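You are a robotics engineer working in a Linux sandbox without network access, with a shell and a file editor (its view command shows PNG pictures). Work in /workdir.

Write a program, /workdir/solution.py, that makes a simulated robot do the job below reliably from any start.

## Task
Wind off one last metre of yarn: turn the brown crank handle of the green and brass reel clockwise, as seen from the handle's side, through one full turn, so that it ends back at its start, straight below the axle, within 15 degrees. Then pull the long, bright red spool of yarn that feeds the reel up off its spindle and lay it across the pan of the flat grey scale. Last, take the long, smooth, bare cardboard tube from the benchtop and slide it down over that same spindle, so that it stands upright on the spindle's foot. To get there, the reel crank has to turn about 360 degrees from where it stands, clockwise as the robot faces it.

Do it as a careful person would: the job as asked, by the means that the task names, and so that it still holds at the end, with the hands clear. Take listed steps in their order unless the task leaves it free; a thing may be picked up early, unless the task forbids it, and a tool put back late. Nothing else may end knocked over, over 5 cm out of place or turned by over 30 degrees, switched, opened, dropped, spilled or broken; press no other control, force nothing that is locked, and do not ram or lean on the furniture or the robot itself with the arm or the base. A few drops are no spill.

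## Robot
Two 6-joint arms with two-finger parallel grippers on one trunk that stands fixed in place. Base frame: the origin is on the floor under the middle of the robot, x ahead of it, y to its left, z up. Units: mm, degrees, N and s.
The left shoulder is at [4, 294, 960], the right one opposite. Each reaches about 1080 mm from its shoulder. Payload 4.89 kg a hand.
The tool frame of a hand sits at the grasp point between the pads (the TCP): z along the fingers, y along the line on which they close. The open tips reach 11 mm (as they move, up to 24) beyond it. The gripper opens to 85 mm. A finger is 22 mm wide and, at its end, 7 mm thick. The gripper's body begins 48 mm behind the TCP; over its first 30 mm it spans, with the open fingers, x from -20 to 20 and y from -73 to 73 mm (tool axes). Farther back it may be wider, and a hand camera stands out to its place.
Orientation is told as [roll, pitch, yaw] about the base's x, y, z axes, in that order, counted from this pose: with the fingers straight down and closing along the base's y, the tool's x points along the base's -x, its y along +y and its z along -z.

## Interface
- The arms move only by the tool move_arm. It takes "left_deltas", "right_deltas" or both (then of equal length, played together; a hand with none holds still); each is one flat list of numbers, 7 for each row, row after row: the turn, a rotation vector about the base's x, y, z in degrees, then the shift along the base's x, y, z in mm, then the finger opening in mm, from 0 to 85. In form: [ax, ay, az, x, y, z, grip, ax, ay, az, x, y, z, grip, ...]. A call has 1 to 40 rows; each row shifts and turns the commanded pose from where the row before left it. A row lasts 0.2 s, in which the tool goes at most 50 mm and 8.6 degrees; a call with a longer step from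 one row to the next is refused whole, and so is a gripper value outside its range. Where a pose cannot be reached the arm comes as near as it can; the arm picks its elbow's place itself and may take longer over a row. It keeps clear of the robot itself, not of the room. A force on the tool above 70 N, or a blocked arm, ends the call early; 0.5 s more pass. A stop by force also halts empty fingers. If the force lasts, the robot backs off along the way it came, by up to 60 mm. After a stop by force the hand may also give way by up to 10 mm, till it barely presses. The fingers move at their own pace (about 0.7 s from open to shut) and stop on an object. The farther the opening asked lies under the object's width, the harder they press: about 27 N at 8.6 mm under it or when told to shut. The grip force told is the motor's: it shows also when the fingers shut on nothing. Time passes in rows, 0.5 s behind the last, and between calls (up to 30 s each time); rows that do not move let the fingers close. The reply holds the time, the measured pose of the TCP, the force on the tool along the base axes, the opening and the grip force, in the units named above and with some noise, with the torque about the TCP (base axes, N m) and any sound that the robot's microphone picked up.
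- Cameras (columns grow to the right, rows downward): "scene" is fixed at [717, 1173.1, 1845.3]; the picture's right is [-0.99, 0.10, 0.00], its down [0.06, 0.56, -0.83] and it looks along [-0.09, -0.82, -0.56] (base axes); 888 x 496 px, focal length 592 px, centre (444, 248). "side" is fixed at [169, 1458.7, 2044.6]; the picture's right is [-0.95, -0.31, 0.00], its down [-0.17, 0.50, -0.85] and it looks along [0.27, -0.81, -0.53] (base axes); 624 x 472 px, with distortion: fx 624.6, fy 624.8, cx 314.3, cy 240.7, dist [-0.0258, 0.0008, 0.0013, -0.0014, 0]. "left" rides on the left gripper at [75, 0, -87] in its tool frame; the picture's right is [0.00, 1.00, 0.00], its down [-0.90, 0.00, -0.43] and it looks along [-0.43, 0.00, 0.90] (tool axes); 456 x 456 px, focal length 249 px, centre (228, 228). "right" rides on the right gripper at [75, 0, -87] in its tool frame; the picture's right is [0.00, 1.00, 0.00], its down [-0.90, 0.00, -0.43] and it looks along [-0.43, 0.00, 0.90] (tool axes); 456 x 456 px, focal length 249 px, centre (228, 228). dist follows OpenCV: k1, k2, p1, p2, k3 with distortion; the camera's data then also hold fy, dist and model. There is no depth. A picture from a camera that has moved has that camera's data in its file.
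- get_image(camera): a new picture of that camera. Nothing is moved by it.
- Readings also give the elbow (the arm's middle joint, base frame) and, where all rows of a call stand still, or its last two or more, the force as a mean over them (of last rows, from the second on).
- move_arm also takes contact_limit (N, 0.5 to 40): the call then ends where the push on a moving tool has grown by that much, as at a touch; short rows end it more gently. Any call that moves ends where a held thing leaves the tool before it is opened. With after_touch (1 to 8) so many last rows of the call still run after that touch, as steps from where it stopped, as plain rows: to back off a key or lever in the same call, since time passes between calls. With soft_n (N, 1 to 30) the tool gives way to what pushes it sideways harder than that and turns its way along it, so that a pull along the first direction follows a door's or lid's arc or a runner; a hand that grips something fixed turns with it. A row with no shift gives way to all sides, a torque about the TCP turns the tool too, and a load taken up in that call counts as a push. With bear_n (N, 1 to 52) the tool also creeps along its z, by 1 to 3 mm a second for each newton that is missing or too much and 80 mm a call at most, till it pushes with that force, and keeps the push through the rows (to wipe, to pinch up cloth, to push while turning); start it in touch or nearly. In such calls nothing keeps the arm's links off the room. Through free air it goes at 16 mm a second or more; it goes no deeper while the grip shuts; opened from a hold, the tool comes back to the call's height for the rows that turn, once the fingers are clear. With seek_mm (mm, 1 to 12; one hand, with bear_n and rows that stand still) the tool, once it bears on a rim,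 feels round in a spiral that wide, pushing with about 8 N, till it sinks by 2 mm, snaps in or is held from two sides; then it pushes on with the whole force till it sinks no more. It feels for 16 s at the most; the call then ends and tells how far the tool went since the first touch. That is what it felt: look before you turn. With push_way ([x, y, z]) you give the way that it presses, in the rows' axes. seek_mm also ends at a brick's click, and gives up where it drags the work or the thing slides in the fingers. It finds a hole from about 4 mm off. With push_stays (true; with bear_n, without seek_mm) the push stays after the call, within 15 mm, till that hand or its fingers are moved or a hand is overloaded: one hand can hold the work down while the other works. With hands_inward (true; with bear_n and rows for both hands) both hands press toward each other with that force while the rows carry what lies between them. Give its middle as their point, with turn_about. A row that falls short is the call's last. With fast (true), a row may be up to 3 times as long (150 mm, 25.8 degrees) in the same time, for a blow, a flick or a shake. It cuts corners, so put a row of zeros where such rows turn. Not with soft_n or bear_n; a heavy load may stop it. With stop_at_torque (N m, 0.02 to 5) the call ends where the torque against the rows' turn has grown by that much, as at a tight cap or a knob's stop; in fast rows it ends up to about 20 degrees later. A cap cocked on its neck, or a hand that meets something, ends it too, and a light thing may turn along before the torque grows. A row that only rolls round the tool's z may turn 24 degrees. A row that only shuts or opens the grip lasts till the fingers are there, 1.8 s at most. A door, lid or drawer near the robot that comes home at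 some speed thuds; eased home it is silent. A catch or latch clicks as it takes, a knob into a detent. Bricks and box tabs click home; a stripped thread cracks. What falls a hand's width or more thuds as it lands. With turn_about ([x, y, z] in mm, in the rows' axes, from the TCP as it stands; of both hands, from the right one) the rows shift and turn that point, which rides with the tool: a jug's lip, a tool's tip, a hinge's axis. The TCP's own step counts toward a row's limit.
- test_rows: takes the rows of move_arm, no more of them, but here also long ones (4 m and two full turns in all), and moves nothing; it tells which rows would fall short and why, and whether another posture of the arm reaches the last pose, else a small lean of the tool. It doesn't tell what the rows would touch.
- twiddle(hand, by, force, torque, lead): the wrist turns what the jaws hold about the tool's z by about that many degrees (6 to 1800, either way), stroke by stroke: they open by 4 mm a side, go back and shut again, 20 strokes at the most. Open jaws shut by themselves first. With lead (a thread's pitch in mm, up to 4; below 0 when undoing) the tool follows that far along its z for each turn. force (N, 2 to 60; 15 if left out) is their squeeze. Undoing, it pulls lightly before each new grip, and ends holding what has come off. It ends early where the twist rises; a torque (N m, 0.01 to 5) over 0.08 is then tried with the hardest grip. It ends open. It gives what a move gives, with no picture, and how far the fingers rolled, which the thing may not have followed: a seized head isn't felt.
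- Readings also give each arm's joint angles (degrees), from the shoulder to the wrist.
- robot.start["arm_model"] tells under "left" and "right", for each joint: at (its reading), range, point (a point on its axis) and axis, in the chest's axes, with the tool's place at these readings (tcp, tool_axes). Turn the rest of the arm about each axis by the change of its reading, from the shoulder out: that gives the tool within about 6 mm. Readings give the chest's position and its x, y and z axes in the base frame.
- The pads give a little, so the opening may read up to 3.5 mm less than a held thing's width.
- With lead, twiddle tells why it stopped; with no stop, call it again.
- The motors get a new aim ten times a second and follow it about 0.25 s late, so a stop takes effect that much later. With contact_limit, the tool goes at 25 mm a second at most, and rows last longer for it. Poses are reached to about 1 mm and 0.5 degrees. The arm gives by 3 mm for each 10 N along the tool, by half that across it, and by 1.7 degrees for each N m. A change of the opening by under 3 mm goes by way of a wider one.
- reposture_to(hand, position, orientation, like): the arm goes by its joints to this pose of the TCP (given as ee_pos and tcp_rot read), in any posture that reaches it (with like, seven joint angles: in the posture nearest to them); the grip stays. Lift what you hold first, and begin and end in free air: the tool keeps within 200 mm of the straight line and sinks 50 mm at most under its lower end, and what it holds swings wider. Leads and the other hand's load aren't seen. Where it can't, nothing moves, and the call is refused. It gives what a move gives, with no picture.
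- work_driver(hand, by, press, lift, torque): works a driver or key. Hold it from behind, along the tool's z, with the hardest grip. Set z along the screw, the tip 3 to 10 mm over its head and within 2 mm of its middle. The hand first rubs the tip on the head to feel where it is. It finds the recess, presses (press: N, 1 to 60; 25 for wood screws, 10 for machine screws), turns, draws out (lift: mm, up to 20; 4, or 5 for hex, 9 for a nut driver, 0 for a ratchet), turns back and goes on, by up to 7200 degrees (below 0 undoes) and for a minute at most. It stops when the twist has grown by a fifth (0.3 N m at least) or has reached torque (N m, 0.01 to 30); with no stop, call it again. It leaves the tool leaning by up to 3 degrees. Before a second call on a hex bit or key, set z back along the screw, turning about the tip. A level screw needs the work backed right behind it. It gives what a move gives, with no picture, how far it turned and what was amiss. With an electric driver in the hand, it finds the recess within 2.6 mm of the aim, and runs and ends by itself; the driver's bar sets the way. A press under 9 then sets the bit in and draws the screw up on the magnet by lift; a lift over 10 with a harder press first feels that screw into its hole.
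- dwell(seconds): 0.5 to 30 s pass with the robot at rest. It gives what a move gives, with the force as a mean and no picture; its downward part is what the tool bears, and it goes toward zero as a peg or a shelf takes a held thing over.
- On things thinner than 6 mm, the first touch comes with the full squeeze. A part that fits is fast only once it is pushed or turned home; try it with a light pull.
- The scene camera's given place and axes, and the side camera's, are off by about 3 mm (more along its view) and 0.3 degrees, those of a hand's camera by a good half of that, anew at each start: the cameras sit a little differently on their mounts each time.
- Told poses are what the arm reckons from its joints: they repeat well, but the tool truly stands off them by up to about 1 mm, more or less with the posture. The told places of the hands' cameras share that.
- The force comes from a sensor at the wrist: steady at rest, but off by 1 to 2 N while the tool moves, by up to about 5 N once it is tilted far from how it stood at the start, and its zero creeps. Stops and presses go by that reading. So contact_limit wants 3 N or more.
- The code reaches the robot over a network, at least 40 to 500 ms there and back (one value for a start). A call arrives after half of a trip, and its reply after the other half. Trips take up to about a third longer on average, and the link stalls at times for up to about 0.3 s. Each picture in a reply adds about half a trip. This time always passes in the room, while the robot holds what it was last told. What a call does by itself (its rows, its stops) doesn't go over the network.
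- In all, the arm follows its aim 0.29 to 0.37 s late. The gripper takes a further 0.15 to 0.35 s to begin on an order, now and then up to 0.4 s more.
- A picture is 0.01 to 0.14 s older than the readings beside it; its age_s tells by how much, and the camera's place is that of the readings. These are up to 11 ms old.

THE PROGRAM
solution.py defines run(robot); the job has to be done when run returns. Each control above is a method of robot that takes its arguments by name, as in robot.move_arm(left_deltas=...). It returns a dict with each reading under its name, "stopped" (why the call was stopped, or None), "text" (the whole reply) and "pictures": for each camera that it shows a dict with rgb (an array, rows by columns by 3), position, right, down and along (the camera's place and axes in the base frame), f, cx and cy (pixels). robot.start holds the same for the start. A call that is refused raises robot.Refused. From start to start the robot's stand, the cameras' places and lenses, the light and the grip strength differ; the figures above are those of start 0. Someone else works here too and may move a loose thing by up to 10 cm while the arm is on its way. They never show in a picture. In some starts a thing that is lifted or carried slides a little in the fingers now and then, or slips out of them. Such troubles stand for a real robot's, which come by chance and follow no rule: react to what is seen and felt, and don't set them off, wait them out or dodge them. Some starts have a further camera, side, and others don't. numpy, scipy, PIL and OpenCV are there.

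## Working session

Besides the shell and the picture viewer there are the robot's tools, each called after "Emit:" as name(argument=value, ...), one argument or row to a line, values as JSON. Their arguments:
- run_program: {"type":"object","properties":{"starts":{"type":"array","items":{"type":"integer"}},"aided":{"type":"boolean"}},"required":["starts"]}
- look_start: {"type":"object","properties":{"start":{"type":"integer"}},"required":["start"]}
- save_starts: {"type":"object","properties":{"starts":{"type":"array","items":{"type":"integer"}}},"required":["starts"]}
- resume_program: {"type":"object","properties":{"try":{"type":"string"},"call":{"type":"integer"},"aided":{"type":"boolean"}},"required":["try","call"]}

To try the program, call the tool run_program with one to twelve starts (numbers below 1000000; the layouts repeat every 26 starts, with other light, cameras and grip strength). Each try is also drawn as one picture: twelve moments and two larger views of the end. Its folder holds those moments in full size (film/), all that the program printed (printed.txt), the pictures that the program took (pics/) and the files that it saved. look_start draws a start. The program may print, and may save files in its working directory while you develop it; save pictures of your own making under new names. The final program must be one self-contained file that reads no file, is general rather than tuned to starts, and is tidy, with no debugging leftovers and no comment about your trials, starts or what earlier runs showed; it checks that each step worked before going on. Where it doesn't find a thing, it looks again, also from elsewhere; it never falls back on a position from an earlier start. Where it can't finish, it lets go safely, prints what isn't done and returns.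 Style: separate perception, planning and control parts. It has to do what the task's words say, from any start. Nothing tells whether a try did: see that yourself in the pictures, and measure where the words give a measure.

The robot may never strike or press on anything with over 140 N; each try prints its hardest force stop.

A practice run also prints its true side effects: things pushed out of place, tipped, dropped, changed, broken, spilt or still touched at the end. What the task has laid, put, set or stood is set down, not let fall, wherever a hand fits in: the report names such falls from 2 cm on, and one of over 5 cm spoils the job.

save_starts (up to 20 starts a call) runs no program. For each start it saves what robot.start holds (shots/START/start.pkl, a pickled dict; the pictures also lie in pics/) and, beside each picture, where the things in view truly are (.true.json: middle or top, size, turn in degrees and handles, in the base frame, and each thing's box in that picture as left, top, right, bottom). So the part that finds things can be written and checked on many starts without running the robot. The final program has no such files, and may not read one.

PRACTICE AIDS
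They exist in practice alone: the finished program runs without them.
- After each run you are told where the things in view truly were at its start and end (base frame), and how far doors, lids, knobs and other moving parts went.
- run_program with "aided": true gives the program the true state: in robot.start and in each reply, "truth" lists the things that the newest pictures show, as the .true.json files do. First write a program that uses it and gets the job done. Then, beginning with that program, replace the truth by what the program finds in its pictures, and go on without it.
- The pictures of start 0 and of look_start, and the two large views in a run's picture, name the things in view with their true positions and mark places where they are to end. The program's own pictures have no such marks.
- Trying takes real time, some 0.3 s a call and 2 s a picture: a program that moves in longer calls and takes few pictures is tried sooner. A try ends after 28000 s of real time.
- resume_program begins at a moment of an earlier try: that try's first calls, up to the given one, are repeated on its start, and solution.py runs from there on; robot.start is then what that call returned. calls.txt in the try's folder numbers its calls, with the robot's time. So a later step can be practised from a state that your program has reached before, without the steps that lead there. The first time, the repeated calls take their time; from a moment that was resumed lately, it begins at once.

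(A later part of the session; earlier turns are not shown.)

Emit:
run_program(
  starts=[7800,130000,520026,2605,78005,910005,39002,260010,650007,104011],
)

```text
start 7800: the program ran to its end; ended at 185 s after 109 calls; force stops 0; side effects: none; picture: runs/019_start7800/film.png
truly, at the start (base frame, mm): reel crank middle [827.0, -370.0, 1079.0], turned to 0.0 degrees (shut 0.0, open 360.0); threaded madder yarn cop middle [850.0, -40.0, 1018.0], turned -90.0 degrees; yarn scale pan top [808.0, 351.0, 868.0], turned -86.0 degrees; empty paper tube middle [650.0, -90.0, 864.0], turned 90.0 degrees; wrap reel middle [850.0, -255.0, 1045.0], turned -90.0 degrees
truly, at the end (base frame, mm): reel crank middle [827.0, -370.0, 1079.0], turned to 359.5 degrees (shut 0.0, open 360.0); threaded madder yarn cop middle [807.0, 351.0, 894.0], turned -130.0 degrees; yarn scale pan top [808.0, 351.0, 868.0], turned -86.0 degrees; empty paper tube middle [850.0, -42.0, 1018.0], turned -32.0 degrees; wrap reel middle [850.0, -255.0, 1045.0], turned -90.0 degrees
truly, parts that move: reel crank turns from 0 (shut) to 360 (open) degrees: 0 at the start, -0.2 to 359.5 on the way, 359.5 at the end; metre pointer turns from 0 (shut) to 360 (open) degrees: 0 at the start, 0 to 9 on the way, 9 at the end; stapler arm turns from 0 (shut) to 9 (open) degrees: -0 at the start, -0 to -0 on the way, -0 at the end; lint roller drum turns from 0 (shut) to 360 (open) degrees: -0 at the start, -0 to -0 on the way, -0 at the end; yarn scale tare button slides from 0 (shut) to 2 (open) mm: -0 at the start, -0 to -0 on the way, -0 at the end; left bench drawer slides from 0 (shut) to 330 (open) mm: 0 at the start, 0 to 0 on the way, 0 at the end

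start 130000: the program ran to its end; ended at 200 s after 109 calls; force stops 0; side effects: none; picture: runs/019_start130000/film.png
truly, at the start (base frame, mm): reel crank middle [827.0, -370.0, 1079.0], turned to 0.0 degrees (shut 0.0, open 360.0); threaded madder yarn cop middle [850.0, -40.0, 1018.0], turned -90.0 degrees; yarn scale pan top [808.0, 351.0, 868.0], turned -86.0 degrees; empty paper tube middle [650.0, -90.0, 864.0], turned 90.0 degrees; wrap reel middle [850.0, -255.0, 1045.0], turned -90.0 degrees
truly, at the end (base frame, mm): reel crank middle [827.0, -370.0, 1079.0], turned to 359.1 degrees (shut 0.0, open 360.0); threaded madder yarn cop middle [809.0, 355.0, 893.0], turned -131.0 degrees; yarn scale pan top [808.0, 351.0, 868.0], turned -86.0 degrees; empty paper tube middle [848.0, -40.0, 1018.0], turned -32.0 degrees; wrap reel middle [850.0, -255.0, 1045.0], turned -90.0 degrees
truly, parts that move: reel crank turns from 0 (shut) to 360 (open) degrees: 0 at the start, -3 to 359.1 on the way, 359.1 at the end; metre pointer turns from 0 (shut) to 360 (open) degrees: 0 at the start, -0.1 to 9 on the way, 9 at the end; stapler arm turns from 0 (shut) to 9 (open) degrees: -0 at the start, -0 to -0 on the way, -0 at the end; lint roller drum turns from 0 (shut) to 360 (open) degrees: -0 at the start, -0 to -0 on the way, -0 at the end; yarn scale tare button slides from 0 (shut) to 2 (open) mm: -0 at the start, -0 to -0 on the way, -0 at the end; left bench drawer slides from 0 (shut) to 330 (open) mm: 0 at the start, 0 to 0 on the way, 0 at the end

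start 520026: the program ran to its end; ended at 166 s after 109 calls; force stops 0; side effects: none; picture: runs/019_start520026/film.png
truly, at the start (base frame, mm): reel crank middle [827.0, -370.0, 1079.0], turned to 0.0 degrees (shut 0.0, open 360.0); threaded madder yarn cop middle [850.0, -40.0, 1018.0], turned -90.0 degrees; yarn scale pan top [808.0, 351.0, 868.0], turned -86.0 degrees; empty paper tube middle [650.0, -90.0, 864.0], turned 90.0 degrees; wrap reel middle [850.0, -255.0, 1045.0], turned -90.0 degrees
truly, at the end (base frame, mm): reel crank middle [827.0, -370.0, 1079.0], turned to 358.6 degrees (shut 0.0, open 360.0); threaded madder yarn cop middle [807.0, 352.0, 894.0], turned -130.0 degrees; yarn scale pan top [808.0, 351.0, 868.0], turned -86.0 degrees; empty paper tube middle [851.0, -42.0, 1018.0], turned -30.0 degrees; wrap reel middle [850.0, -255.0, 1045.0], turned -90.0 degrees; metre pointer middle [721.0, -447.0, 1013.0], turned to 9.0 degrees (shut 0.0, open 360.0)
truly, parts that move: reel crank turns from 0 (shut) to 360 (open) degrees: 0 at the start, -0.7 to 358.6 on the way, 358.6 at the end; metre pointer turns from 0 (shut) to 360 (open) degrees: 0 at the start, 0 to 9 on the way, 9 at the end; left bench drawer slides from 0 (shut) to 330 (open) mm: 0 at the start, 0 to 0 on the way, 0 at the end; stapler arm turns from 0 (shut) to 9 (open) degrees: -0 at the start, -0 to -0 on the way, -0 at the end; lint roller drum turns from 0 (shut) to 360 (open) degrees: -0 at the start, -0 to -0 on the way, -0 at the end; yarn scale tare button slides from 0 (shut) to 2 (open) mm: -0 at the start, -0 to -0 on the way, -0 at the end

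start 2605: the program ran to its end; ended at 194 s after 111 calls; force stops 0; side effects: none; picture: runs/019_start2605/film.png
truly, at the start (base frame, mm): reel crank middle [827.0, -370.0, 1079.0], turned to 0.0 degrees (shut 0.0, open 360.0); threaded madder yarn cop middle [850.0, -40.0, 1018.0], turned -90.0 degrees; yarn scale pan top [808.0, 351.0, 868.0], turned -86.0 degrees; empty paper tube middle [650.0, -90.0, 864.0], turned 90.0 degrees; wrap reel middle [850.0, -255.0, 1045.0], turned -90.0 degrees
truly, at the end (base frame, mm): reel crank middle [827.0, -370.0, 1079.0], turned to 362.8 degrees (shut 0.0, open 360.0); threaded madder yarn cop middle [808.0, 348.0, 893.0], turned -130.0 degrees; yarn scale pan top [808.0, 351.0, 868.0], turned -86.0 degrees; empty paper tube middle [852.0, -40.0, 1018.0], turned -30.0 degrees; wrap reel middle [850.0, -255.0, 1045.0], turned -90.0 degrees
truly, parts that move: reel crank turns from 0 (shut) to 360 (open) degrees: 0 at the start, 0 to 362.8 on the way, 362.8 at the end; metre pointer turns from 0 (shut) to 360 (open) degrees: 0 at the start, 0 to 9.1 on the way, 9.1 at the end; stapler arm turns from 0 (shut) to 9 (open) degrees: -0 at the start, -0 to -0 on the way, -0 at the end; lint roller drum turns from 0 (shut) to 360 (open) degrees: -0 at the start, -0 to -0 on the way, -0 at the end; yarn scale tare button slides from 0 (shut) to 2 (open) mm: -0 at the start, -0 to -0 on the way, -0 at the end; left bench drawer slides from 0 (shut) to 330 (open) mm: 0 at the start, 0 to 0 on the way, 0 at the end

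start 78005: the program ran to its end; ended at 160 s after 109 calls; force stops 0; side effects: none; picture: runs/019_start78005/film.png
truly, at the start (base frame, mm): reel crank middle [827.0, -370.0, 1079.0], turned to 0.0 degrees (shut 0.0, open 360.0); threaded madder yarn cop middle [850.0, -40.0, 1018.0], turned -90.0 degrees; yarn scale pan top [808.0, 351.0, 868.0], turned -86.0 degrees; empty paper tube middle [650.0, -90.0, 864.0], turned 90.0 degrees; wrap reel middle [850.0, -255.0, 1045.0], turned -90.0 degrees
truly, at the end (base frame, mm): reel crank middle [827.0, -370.0, 1079.0], turned to 361.1 degrees (shut 0.0, open 360.0); threaded madder yarn cop middle [807.0, 352.0, 894.0], turned -129.0 degrees; yarn scale pan top [808.0, 351.0, 868.0], turned -86.0 degrees; empty paper tube middle [852.0, -41.0, 1018.0], turned -29.0 degrees; wrap reel middle [850.0, -255.0, 1045.0], turned -90.0 degrees
truly, parts that move: reel crank turns from 0 (shut) to 360 (open) degrees: 0 at the start, 0 to 361.1 on the way, 361.1 at the end; metre pointer turns from 0 (shut) to 360 (open) degrees: 0 at the start, 0 to 9 on the way, 9 at the end; stapler arm turns from 0 (shut) to 9 (open) degrees: -0 at the start, -0 to -0 on the way, -0 at the end; lint roller drum turns from 0 (shut) to 360 (open) degrees: -0 at the start, -0 to -0 on the way, -0 at the end; yarn scale tare button slides from 0 (shut) to 2 (open) mm: -0 at the start, -0 to -0 on the way, -0 at the end; left bench drawer slides from 0 (shut) to 330 (open) mm: 0 at the start, 0 to 0 on the way, 0 at the end

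start 910005: the program ran to its end; ended at 164 s after 107 calls; force stops 0; side effects: none; picture: runs/019_start910005/film.png
truly, at the start (base frame, mm): reel crank middle [827.0, -370.0, 1079.0], turned to 0.0 degrees (shut 0.0, open 360.0); threaded madder yarn cop middle [850.0, -40.0, 1018.0], turned -90.0 degrees; yarn scale pan top [808.0, 351.0, 868.0], turned -86.0 degrees; empty paper tube middle [650.0, -90.0, 864.0], turned 90.0 degrees; wrap reel middle [850.0, -255.0, 1045.0], turned -90.0 degrees
truly, at the end (base frame, mm): reel crank middle [827.0, -370.0, 1079.0], turned to 362.6 degrees (shut 0.0, open 360.0); threaded madder yarn cop middle [809.0, 351.0, 894.0], turned -130.0 degrees; yarn scale pan top [808.0, 351.0, 868.0], turned -86.0 degrees; empty paper tube middle [852.0, -40.0, 1018.0], turned -30.0 degrees; wrap reel middle [850.0, -255.0, 1045.0], turned -90.0 degrees
truly, parts that move: reel crank turns from 0 (shut) to 360 (open) degrees: 0 at the start, 0 to 362.6 on the way, 362.6 at the end; metre pointer turns from 0 (shut) to 360 (open) degrees: 0 at the start, 0 to 9.1 on the way, 9.1 at the end; stapler arm turns from 0 (shut) to 9 (open) degrees: -0 at the start, -0 to -0 on the way, -0 at the end; lint roller drum turns from 0 (shut) to 360 (open) degrees: -0 at the start, -0 to -0 on the way, -0 at the end; yarn scale tare button slides from 0 (shut) to 2 (open) mm: -0 at the start, -0 to -0 on the way, -0 at the end; left bench drawer slides from 0 (shut) to 330 (open) mm: 0 at the start, 0 to 0 on the way, 0 at the end

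start 39002: the program ran to its end; ended at 165 s after 109 calls; force stops 0; side effects: none; picture: runs/019_start39002/film.png
truly, at the start (base frame, mm): reel crank middle [727.0, -270.0, 1079.0], turned to 0.0 degrees (shut 0.0, open 360.0); threaded madder yarn cop middle [750.0, 60.0, 1018.0], turned -90.0 degrees; yarn scale pan top [708.0, 451.0, 868.0], turned -86.0 degrees; empty paper tube middle [550.0, 10.0, 864.0], turned 90.0 degrees; wrap reel middle [750.0, -155.0, 1045.0], turned -90.0 degrees
truly, at the end (base frame, mm): reel crank middle [727.0, -270.0, 1079.0], turned to 359.5 degrees (shut 0.0, open 360.0); threaded madder yarn cop middle [704.0, 446.0, 893.0], turned -132.0 degrees; yarn scale pan top [708.0, 451.0, 868.0], turned -86.0 degrees; empty paper tube middle [751.0, 60.0, 1018.0], turned -35.0 degrees; wrap reel middle [750.0, -155.0, 1045.0], turned -90.0 degrees; metre pointer middle [621.0, -347.0, 1013.0], turned to 9.0 degrees (shut 0.0, open 360.0)
truly, parts that move: reel crank turns from 0 (shut) to 360 (open) degrees: 0 at the start, -0.2 to 359.5 on the way, 359.5 at the end; metre pointer turns from 0 (shut) to 360 (open) degrees: 0 at the start, 0 to 9 on the way, 9 at the end; stapler arm turns from 0 (shut) to 9 (open) degrees: -0 at the start, -0 to -0 on the way, -0 at the end; lint roller drum turns from 0 (shut) to 360 (open) degrees: -0 at the start, -0 to -0 on the way, -0 at the end; yarn scale tare button slides from 0 (shut) to 2 (open) mm: -0 at the start, -0 to -0 on the way, -0 at the end; left bench drawer slides from 0 (shut) to 330 (open) mm: 0 at the start, 0 to 0 on the way, 0 at the end

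start 260010: the program ran to its end; ended at 173 s after 105 calls; force stops 0; side effects: none; picture: runs/019_start260010/film.png
truly, at the start (base frame, mm): reel crank middle [727.0, -270.0, 1079.0], turned to 0.0 degrees (shut 0.0, open 360.0); threaded madder yarn cop middle [750.0, 60.0, 1018.0], turned -90.0 degrees; yarn scale pan top [708.0, 451.0, 868.0], turned -86.0 degrees; empty paper tube middle [550.0, 10.0, 864.0], turned 90.0 degrees; wrap reel middle [750.0, -155.0, 1045.0], turned -90.0 degrees
truly, at the end (base frame, mm): reel crank middle [727.0, -270.0, 1079.0], turned to 361.0 degrees (shut 0.0, open 360.0); threaded madder yarn cop middle [709.0, 450.0, 894.0], turned -130.0 degrees; yarn scale pan top [708.0, 451.0, 868.0], turned -86.0 degrees; empty paper tube middle [750.0, 60.0, 1018.0], turned -30.0 degrees; wrap reel middle [750.0, -155.0, 1045.0], turned -90.0 degrees; metre pointer middle [621.0, -347.0, 1013.0], turned to 9.0 degrees (shut 0.0, open 360.0)
truly, parts that move: reel crank turns from 0 (shut) to 360 (open) degrees: 0 at the start, 0 to 361 on the way, 361 at the end; metre pointer turns from 0 (shut) to 360 (open) degrees: 0 at the start, 0 to 9 on the way, 9 at the end; left bench drawer slides from 0 (shut) to 330 (open) mm: 0 at the start, 0 to 0 on the way, 0 at the end; stapler arm turns from 0 (shut) to 9 (open) degrees: -0 at the start, -0 to -0 on the way, -0 at the end; lint roller drum turns from 0 (shut) to 360 (open) degrees: -0 at the start, -0 to -0 on the way, -0 at the end; yarn scale tare button slides from 0 (shut) to 2 (open) mm: -0 at the start, -0 to -0 on the way, -0 at the end

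start 650007: the program ran to its end; ended at 164 s after 109 calls; force stops 0; side effects: none; picture: runs/019_start650007/film.png
truly, at the start (base frame, mm): reel crank middle [727.0, -270.0, 1079.0], turned to 0.0 degrees (shut 0.0, open 360.0); threaded madder yarn cop middle [750.0, 60.0, 1018.0], turned -90.0 degrees; yarn scale pan top [708.0, 451.0, 868.0], turned -86.0 degrees; empty paper tube middle [550.0, 10.0, 864.0], turned 90.0 degrees; wrap reel middle [750.0, -155.0, 1045.0], turned -90.0 degrees
truly, at the end (base frame, mm): reel crank middle [727.0, -271.0, 1079.0], turned to 356.2 degrees (shut 0.0, open 360.0); threaded madder yarn cop middle [702.0, 450.0, 893.0], turned -130.0 degrees; yarn scale pan top [708.0, 451.0, 868.0], turned -86.0 degrees; empty paper tube middle [750.0, 59.0, 1018.0], turned -43.0 degrees; wrap reel middle [750.0, -155.0, 1045.0], turned -90.0 degrees
truly, parts that move: reel crank turns from 0 (shut) to 360 (open) degrees: 0 at the start, -0.7 to 356.2 on the way, 356.2 at the end; metre pointer turns from 0 (shut) to 360 (open) degrees: 0 at the start, 0 to 8.9 on the way, 8.9 at the end; stapler arm turns from 0 (shut) to 9 (open) degrees: -0 at the start, -0 to -0 on the way, -0 at the end; lint roller drum turns from 0 (shut) to 360 (open) degrees: -0 at the start, -0 to -0 on the way, -0 at the end; yarn scale tare button slides from 0 (shut) to 2 (open) mm: -0 at the start, -0 to -0 on the way, -0 at the end; left bench drawer slides from 0 (shut) to 330 (open) mm: 0 at the start, 0 to 0 on the way, 0 at the end

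start 104011: the program ran to its end; ended at 164 s after 109 calls; force stops 0; side effects: none; picture: runs/019_start104011/film.png
truly, at the start (base frame, mm): reel crank middle [777.0, -320.0, 1079.0], turned to 0.0 degrees (shut 0.0, open 360.0); threaded madder yarn cop middle [800.0, 10.0, 1018.0], turned -90.0 degrees; yarn scale pan top [758.0, 401.0, 868.0], turned -86.0 degrees; empty paper tube middle [600.0, -40.0, 864.0], turned 90.0 degrees; wrap reel middle [800.0, -205.0, 1045.0], turned -90.0 degrees
truly, at the end (base frame, mm): reel crank middle [777.0, -320.0, 1079.0], turned to 363.0 degrees (shut 0.0, open 360.0); threaded madder yarn cop middle [756.0, 403.0, 894.0], turned -130.0 degrees; yarn scale pan top [758.0, 401.0, 868.0], turned -86.0 degrees; empty paper tube middle [801.0, 10.0, 1018.0], turned -38.0 degrees; wrap reel middle [800.0, -205.0, 1045.0], turned -90.0 degrees; metre pointer middle [671.0, -397.0, 1013.0], turned to 9.1 degrees (shut 0.0, open 360.0)
truly, parts that move: reel crank turns from 0 (shut) to 360 (open) degrees: 0 at the start, 0 to 363 on the way, 363 at the end; metre pointer turns from 0 (shut) to 360 (open) degrees: 0 at the start, 0 to 9.1 on the way, 9.1 at the end; stapler arm turns from 0 (shut) to 9 (open) degrees: -0 at the start, -0 to -0 on the way, -0 at the end; lint roller drum turns from 0 (shut) to 360 (open) degrees: -0 at the start, -0 to -0 on the way, -0 at the end; yarn scale tare button slides from 0 (shut) to 2 (open) mm: -0 at the start, -0 to -0 on the way, -0 at the end; left bench drawer slides from 0 (shut) to 330 (open) mm: 0 at the start, 0 to 0 on the way, 0 at the end
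```

```bash
cd /workdir && md5sum solution.py && cmp dev/core.py solution.py && echo same; for d in runs/018_* runs/019_*; do printf "%s:%s " "${d#runs/}" "$(cat $d/printed.txt 2>/dev/null | wc -c)"; done; echo; ls runs | sed 's/_start.*//' | sort | uniq -c | tr '\n' ';'; echo; grep -l "Stopped" runs/*/printed.txt | while read f; do echo "$f: $(head -c 140 $f | head -n1)"; done
```

```text
8391bc28a8f4d3b46d314163269629f5  solution.py
same
018_start14852:0 018_start158209:0 018_start211:0 018_start264777:0 018_start3407:0 018_start391046:0 018_start528913:0 018_start640158:0 018_start77310:0 018_start803621:0 018_start967484:0 018_start9976:0 019_start104011:0 019_start130000:0 019_start260010:0 019_start2605:0 019_start39002:0 019_start520026:0 019_start650007:0 019_start7800:0 019_start78005:0 019_start910005:0 
      1 003;      1 004;      1 005;      8 006;      1 007;      1 008;     12 009;      1 010;      6 011;      8 012;      4 013;      4 014;      4 015;      4 016;      5 017;     12 018;     10 019;
runs/013_start2/printed.txt: Stopped, because the spool can't be seen in the hand. Not done: lay the spool across the scale's pan; stand the tube on the spindle; see tha
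runs/013_start3/printed.txt: Stopped, because the tube could not be gripped. Not done: stand the tube on the spindle; see that the spool still lies on the pan.
runs/014_start2/printed.txt: Stopped, because the tube lies where the hand can't grip it. Not done: stand the tube on the spindle; check that the spool still lies on the
runs/015_start3/printed.txt: Stopped, because the tube does not go down over the spindle. Not done: stand the tube on the spindle; check that the spool still lies on the
```

View /workdir/runs/019_start130000/film.png

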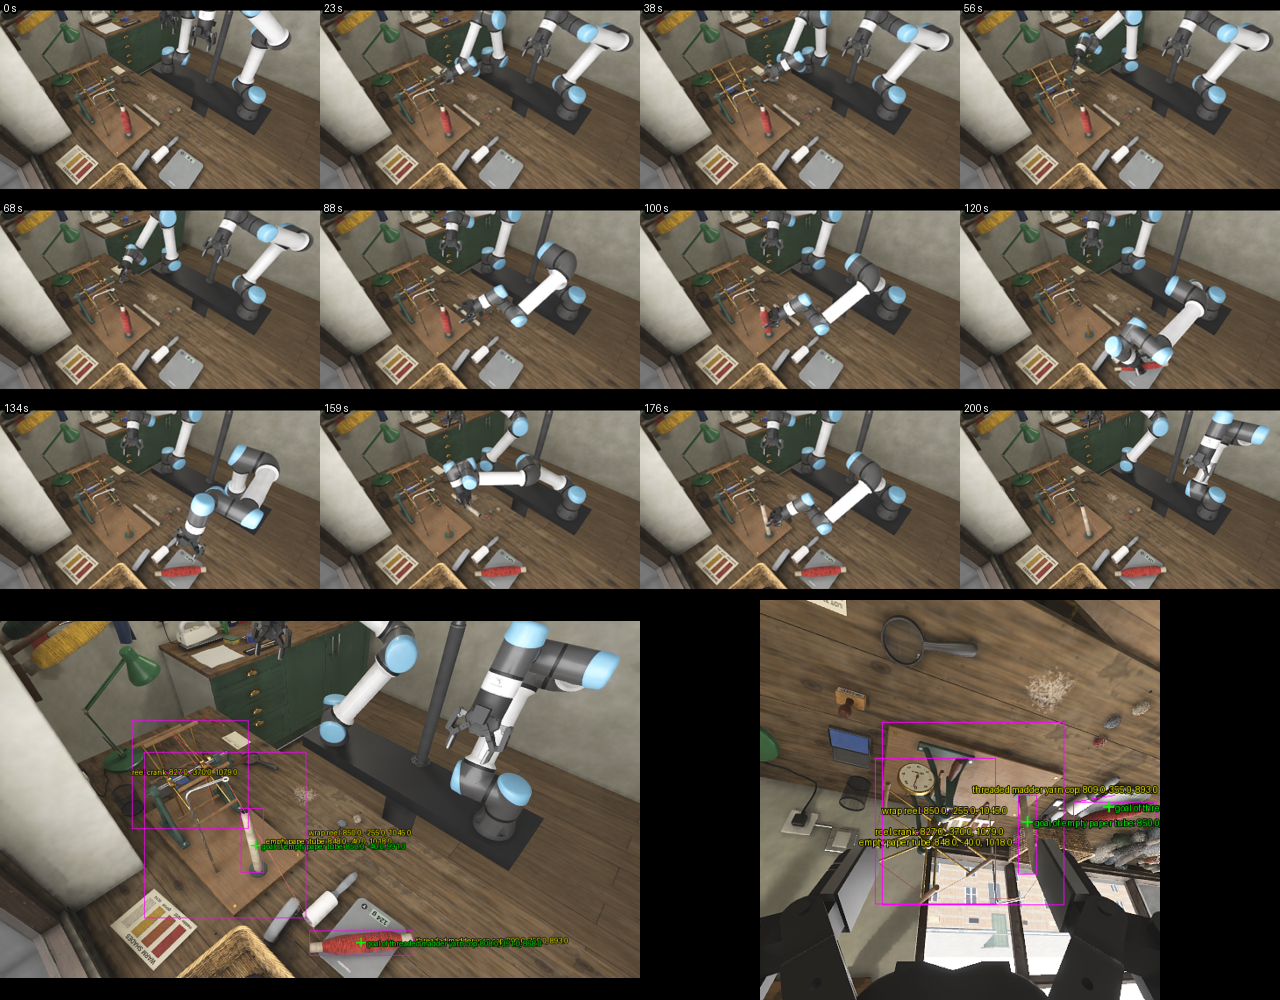

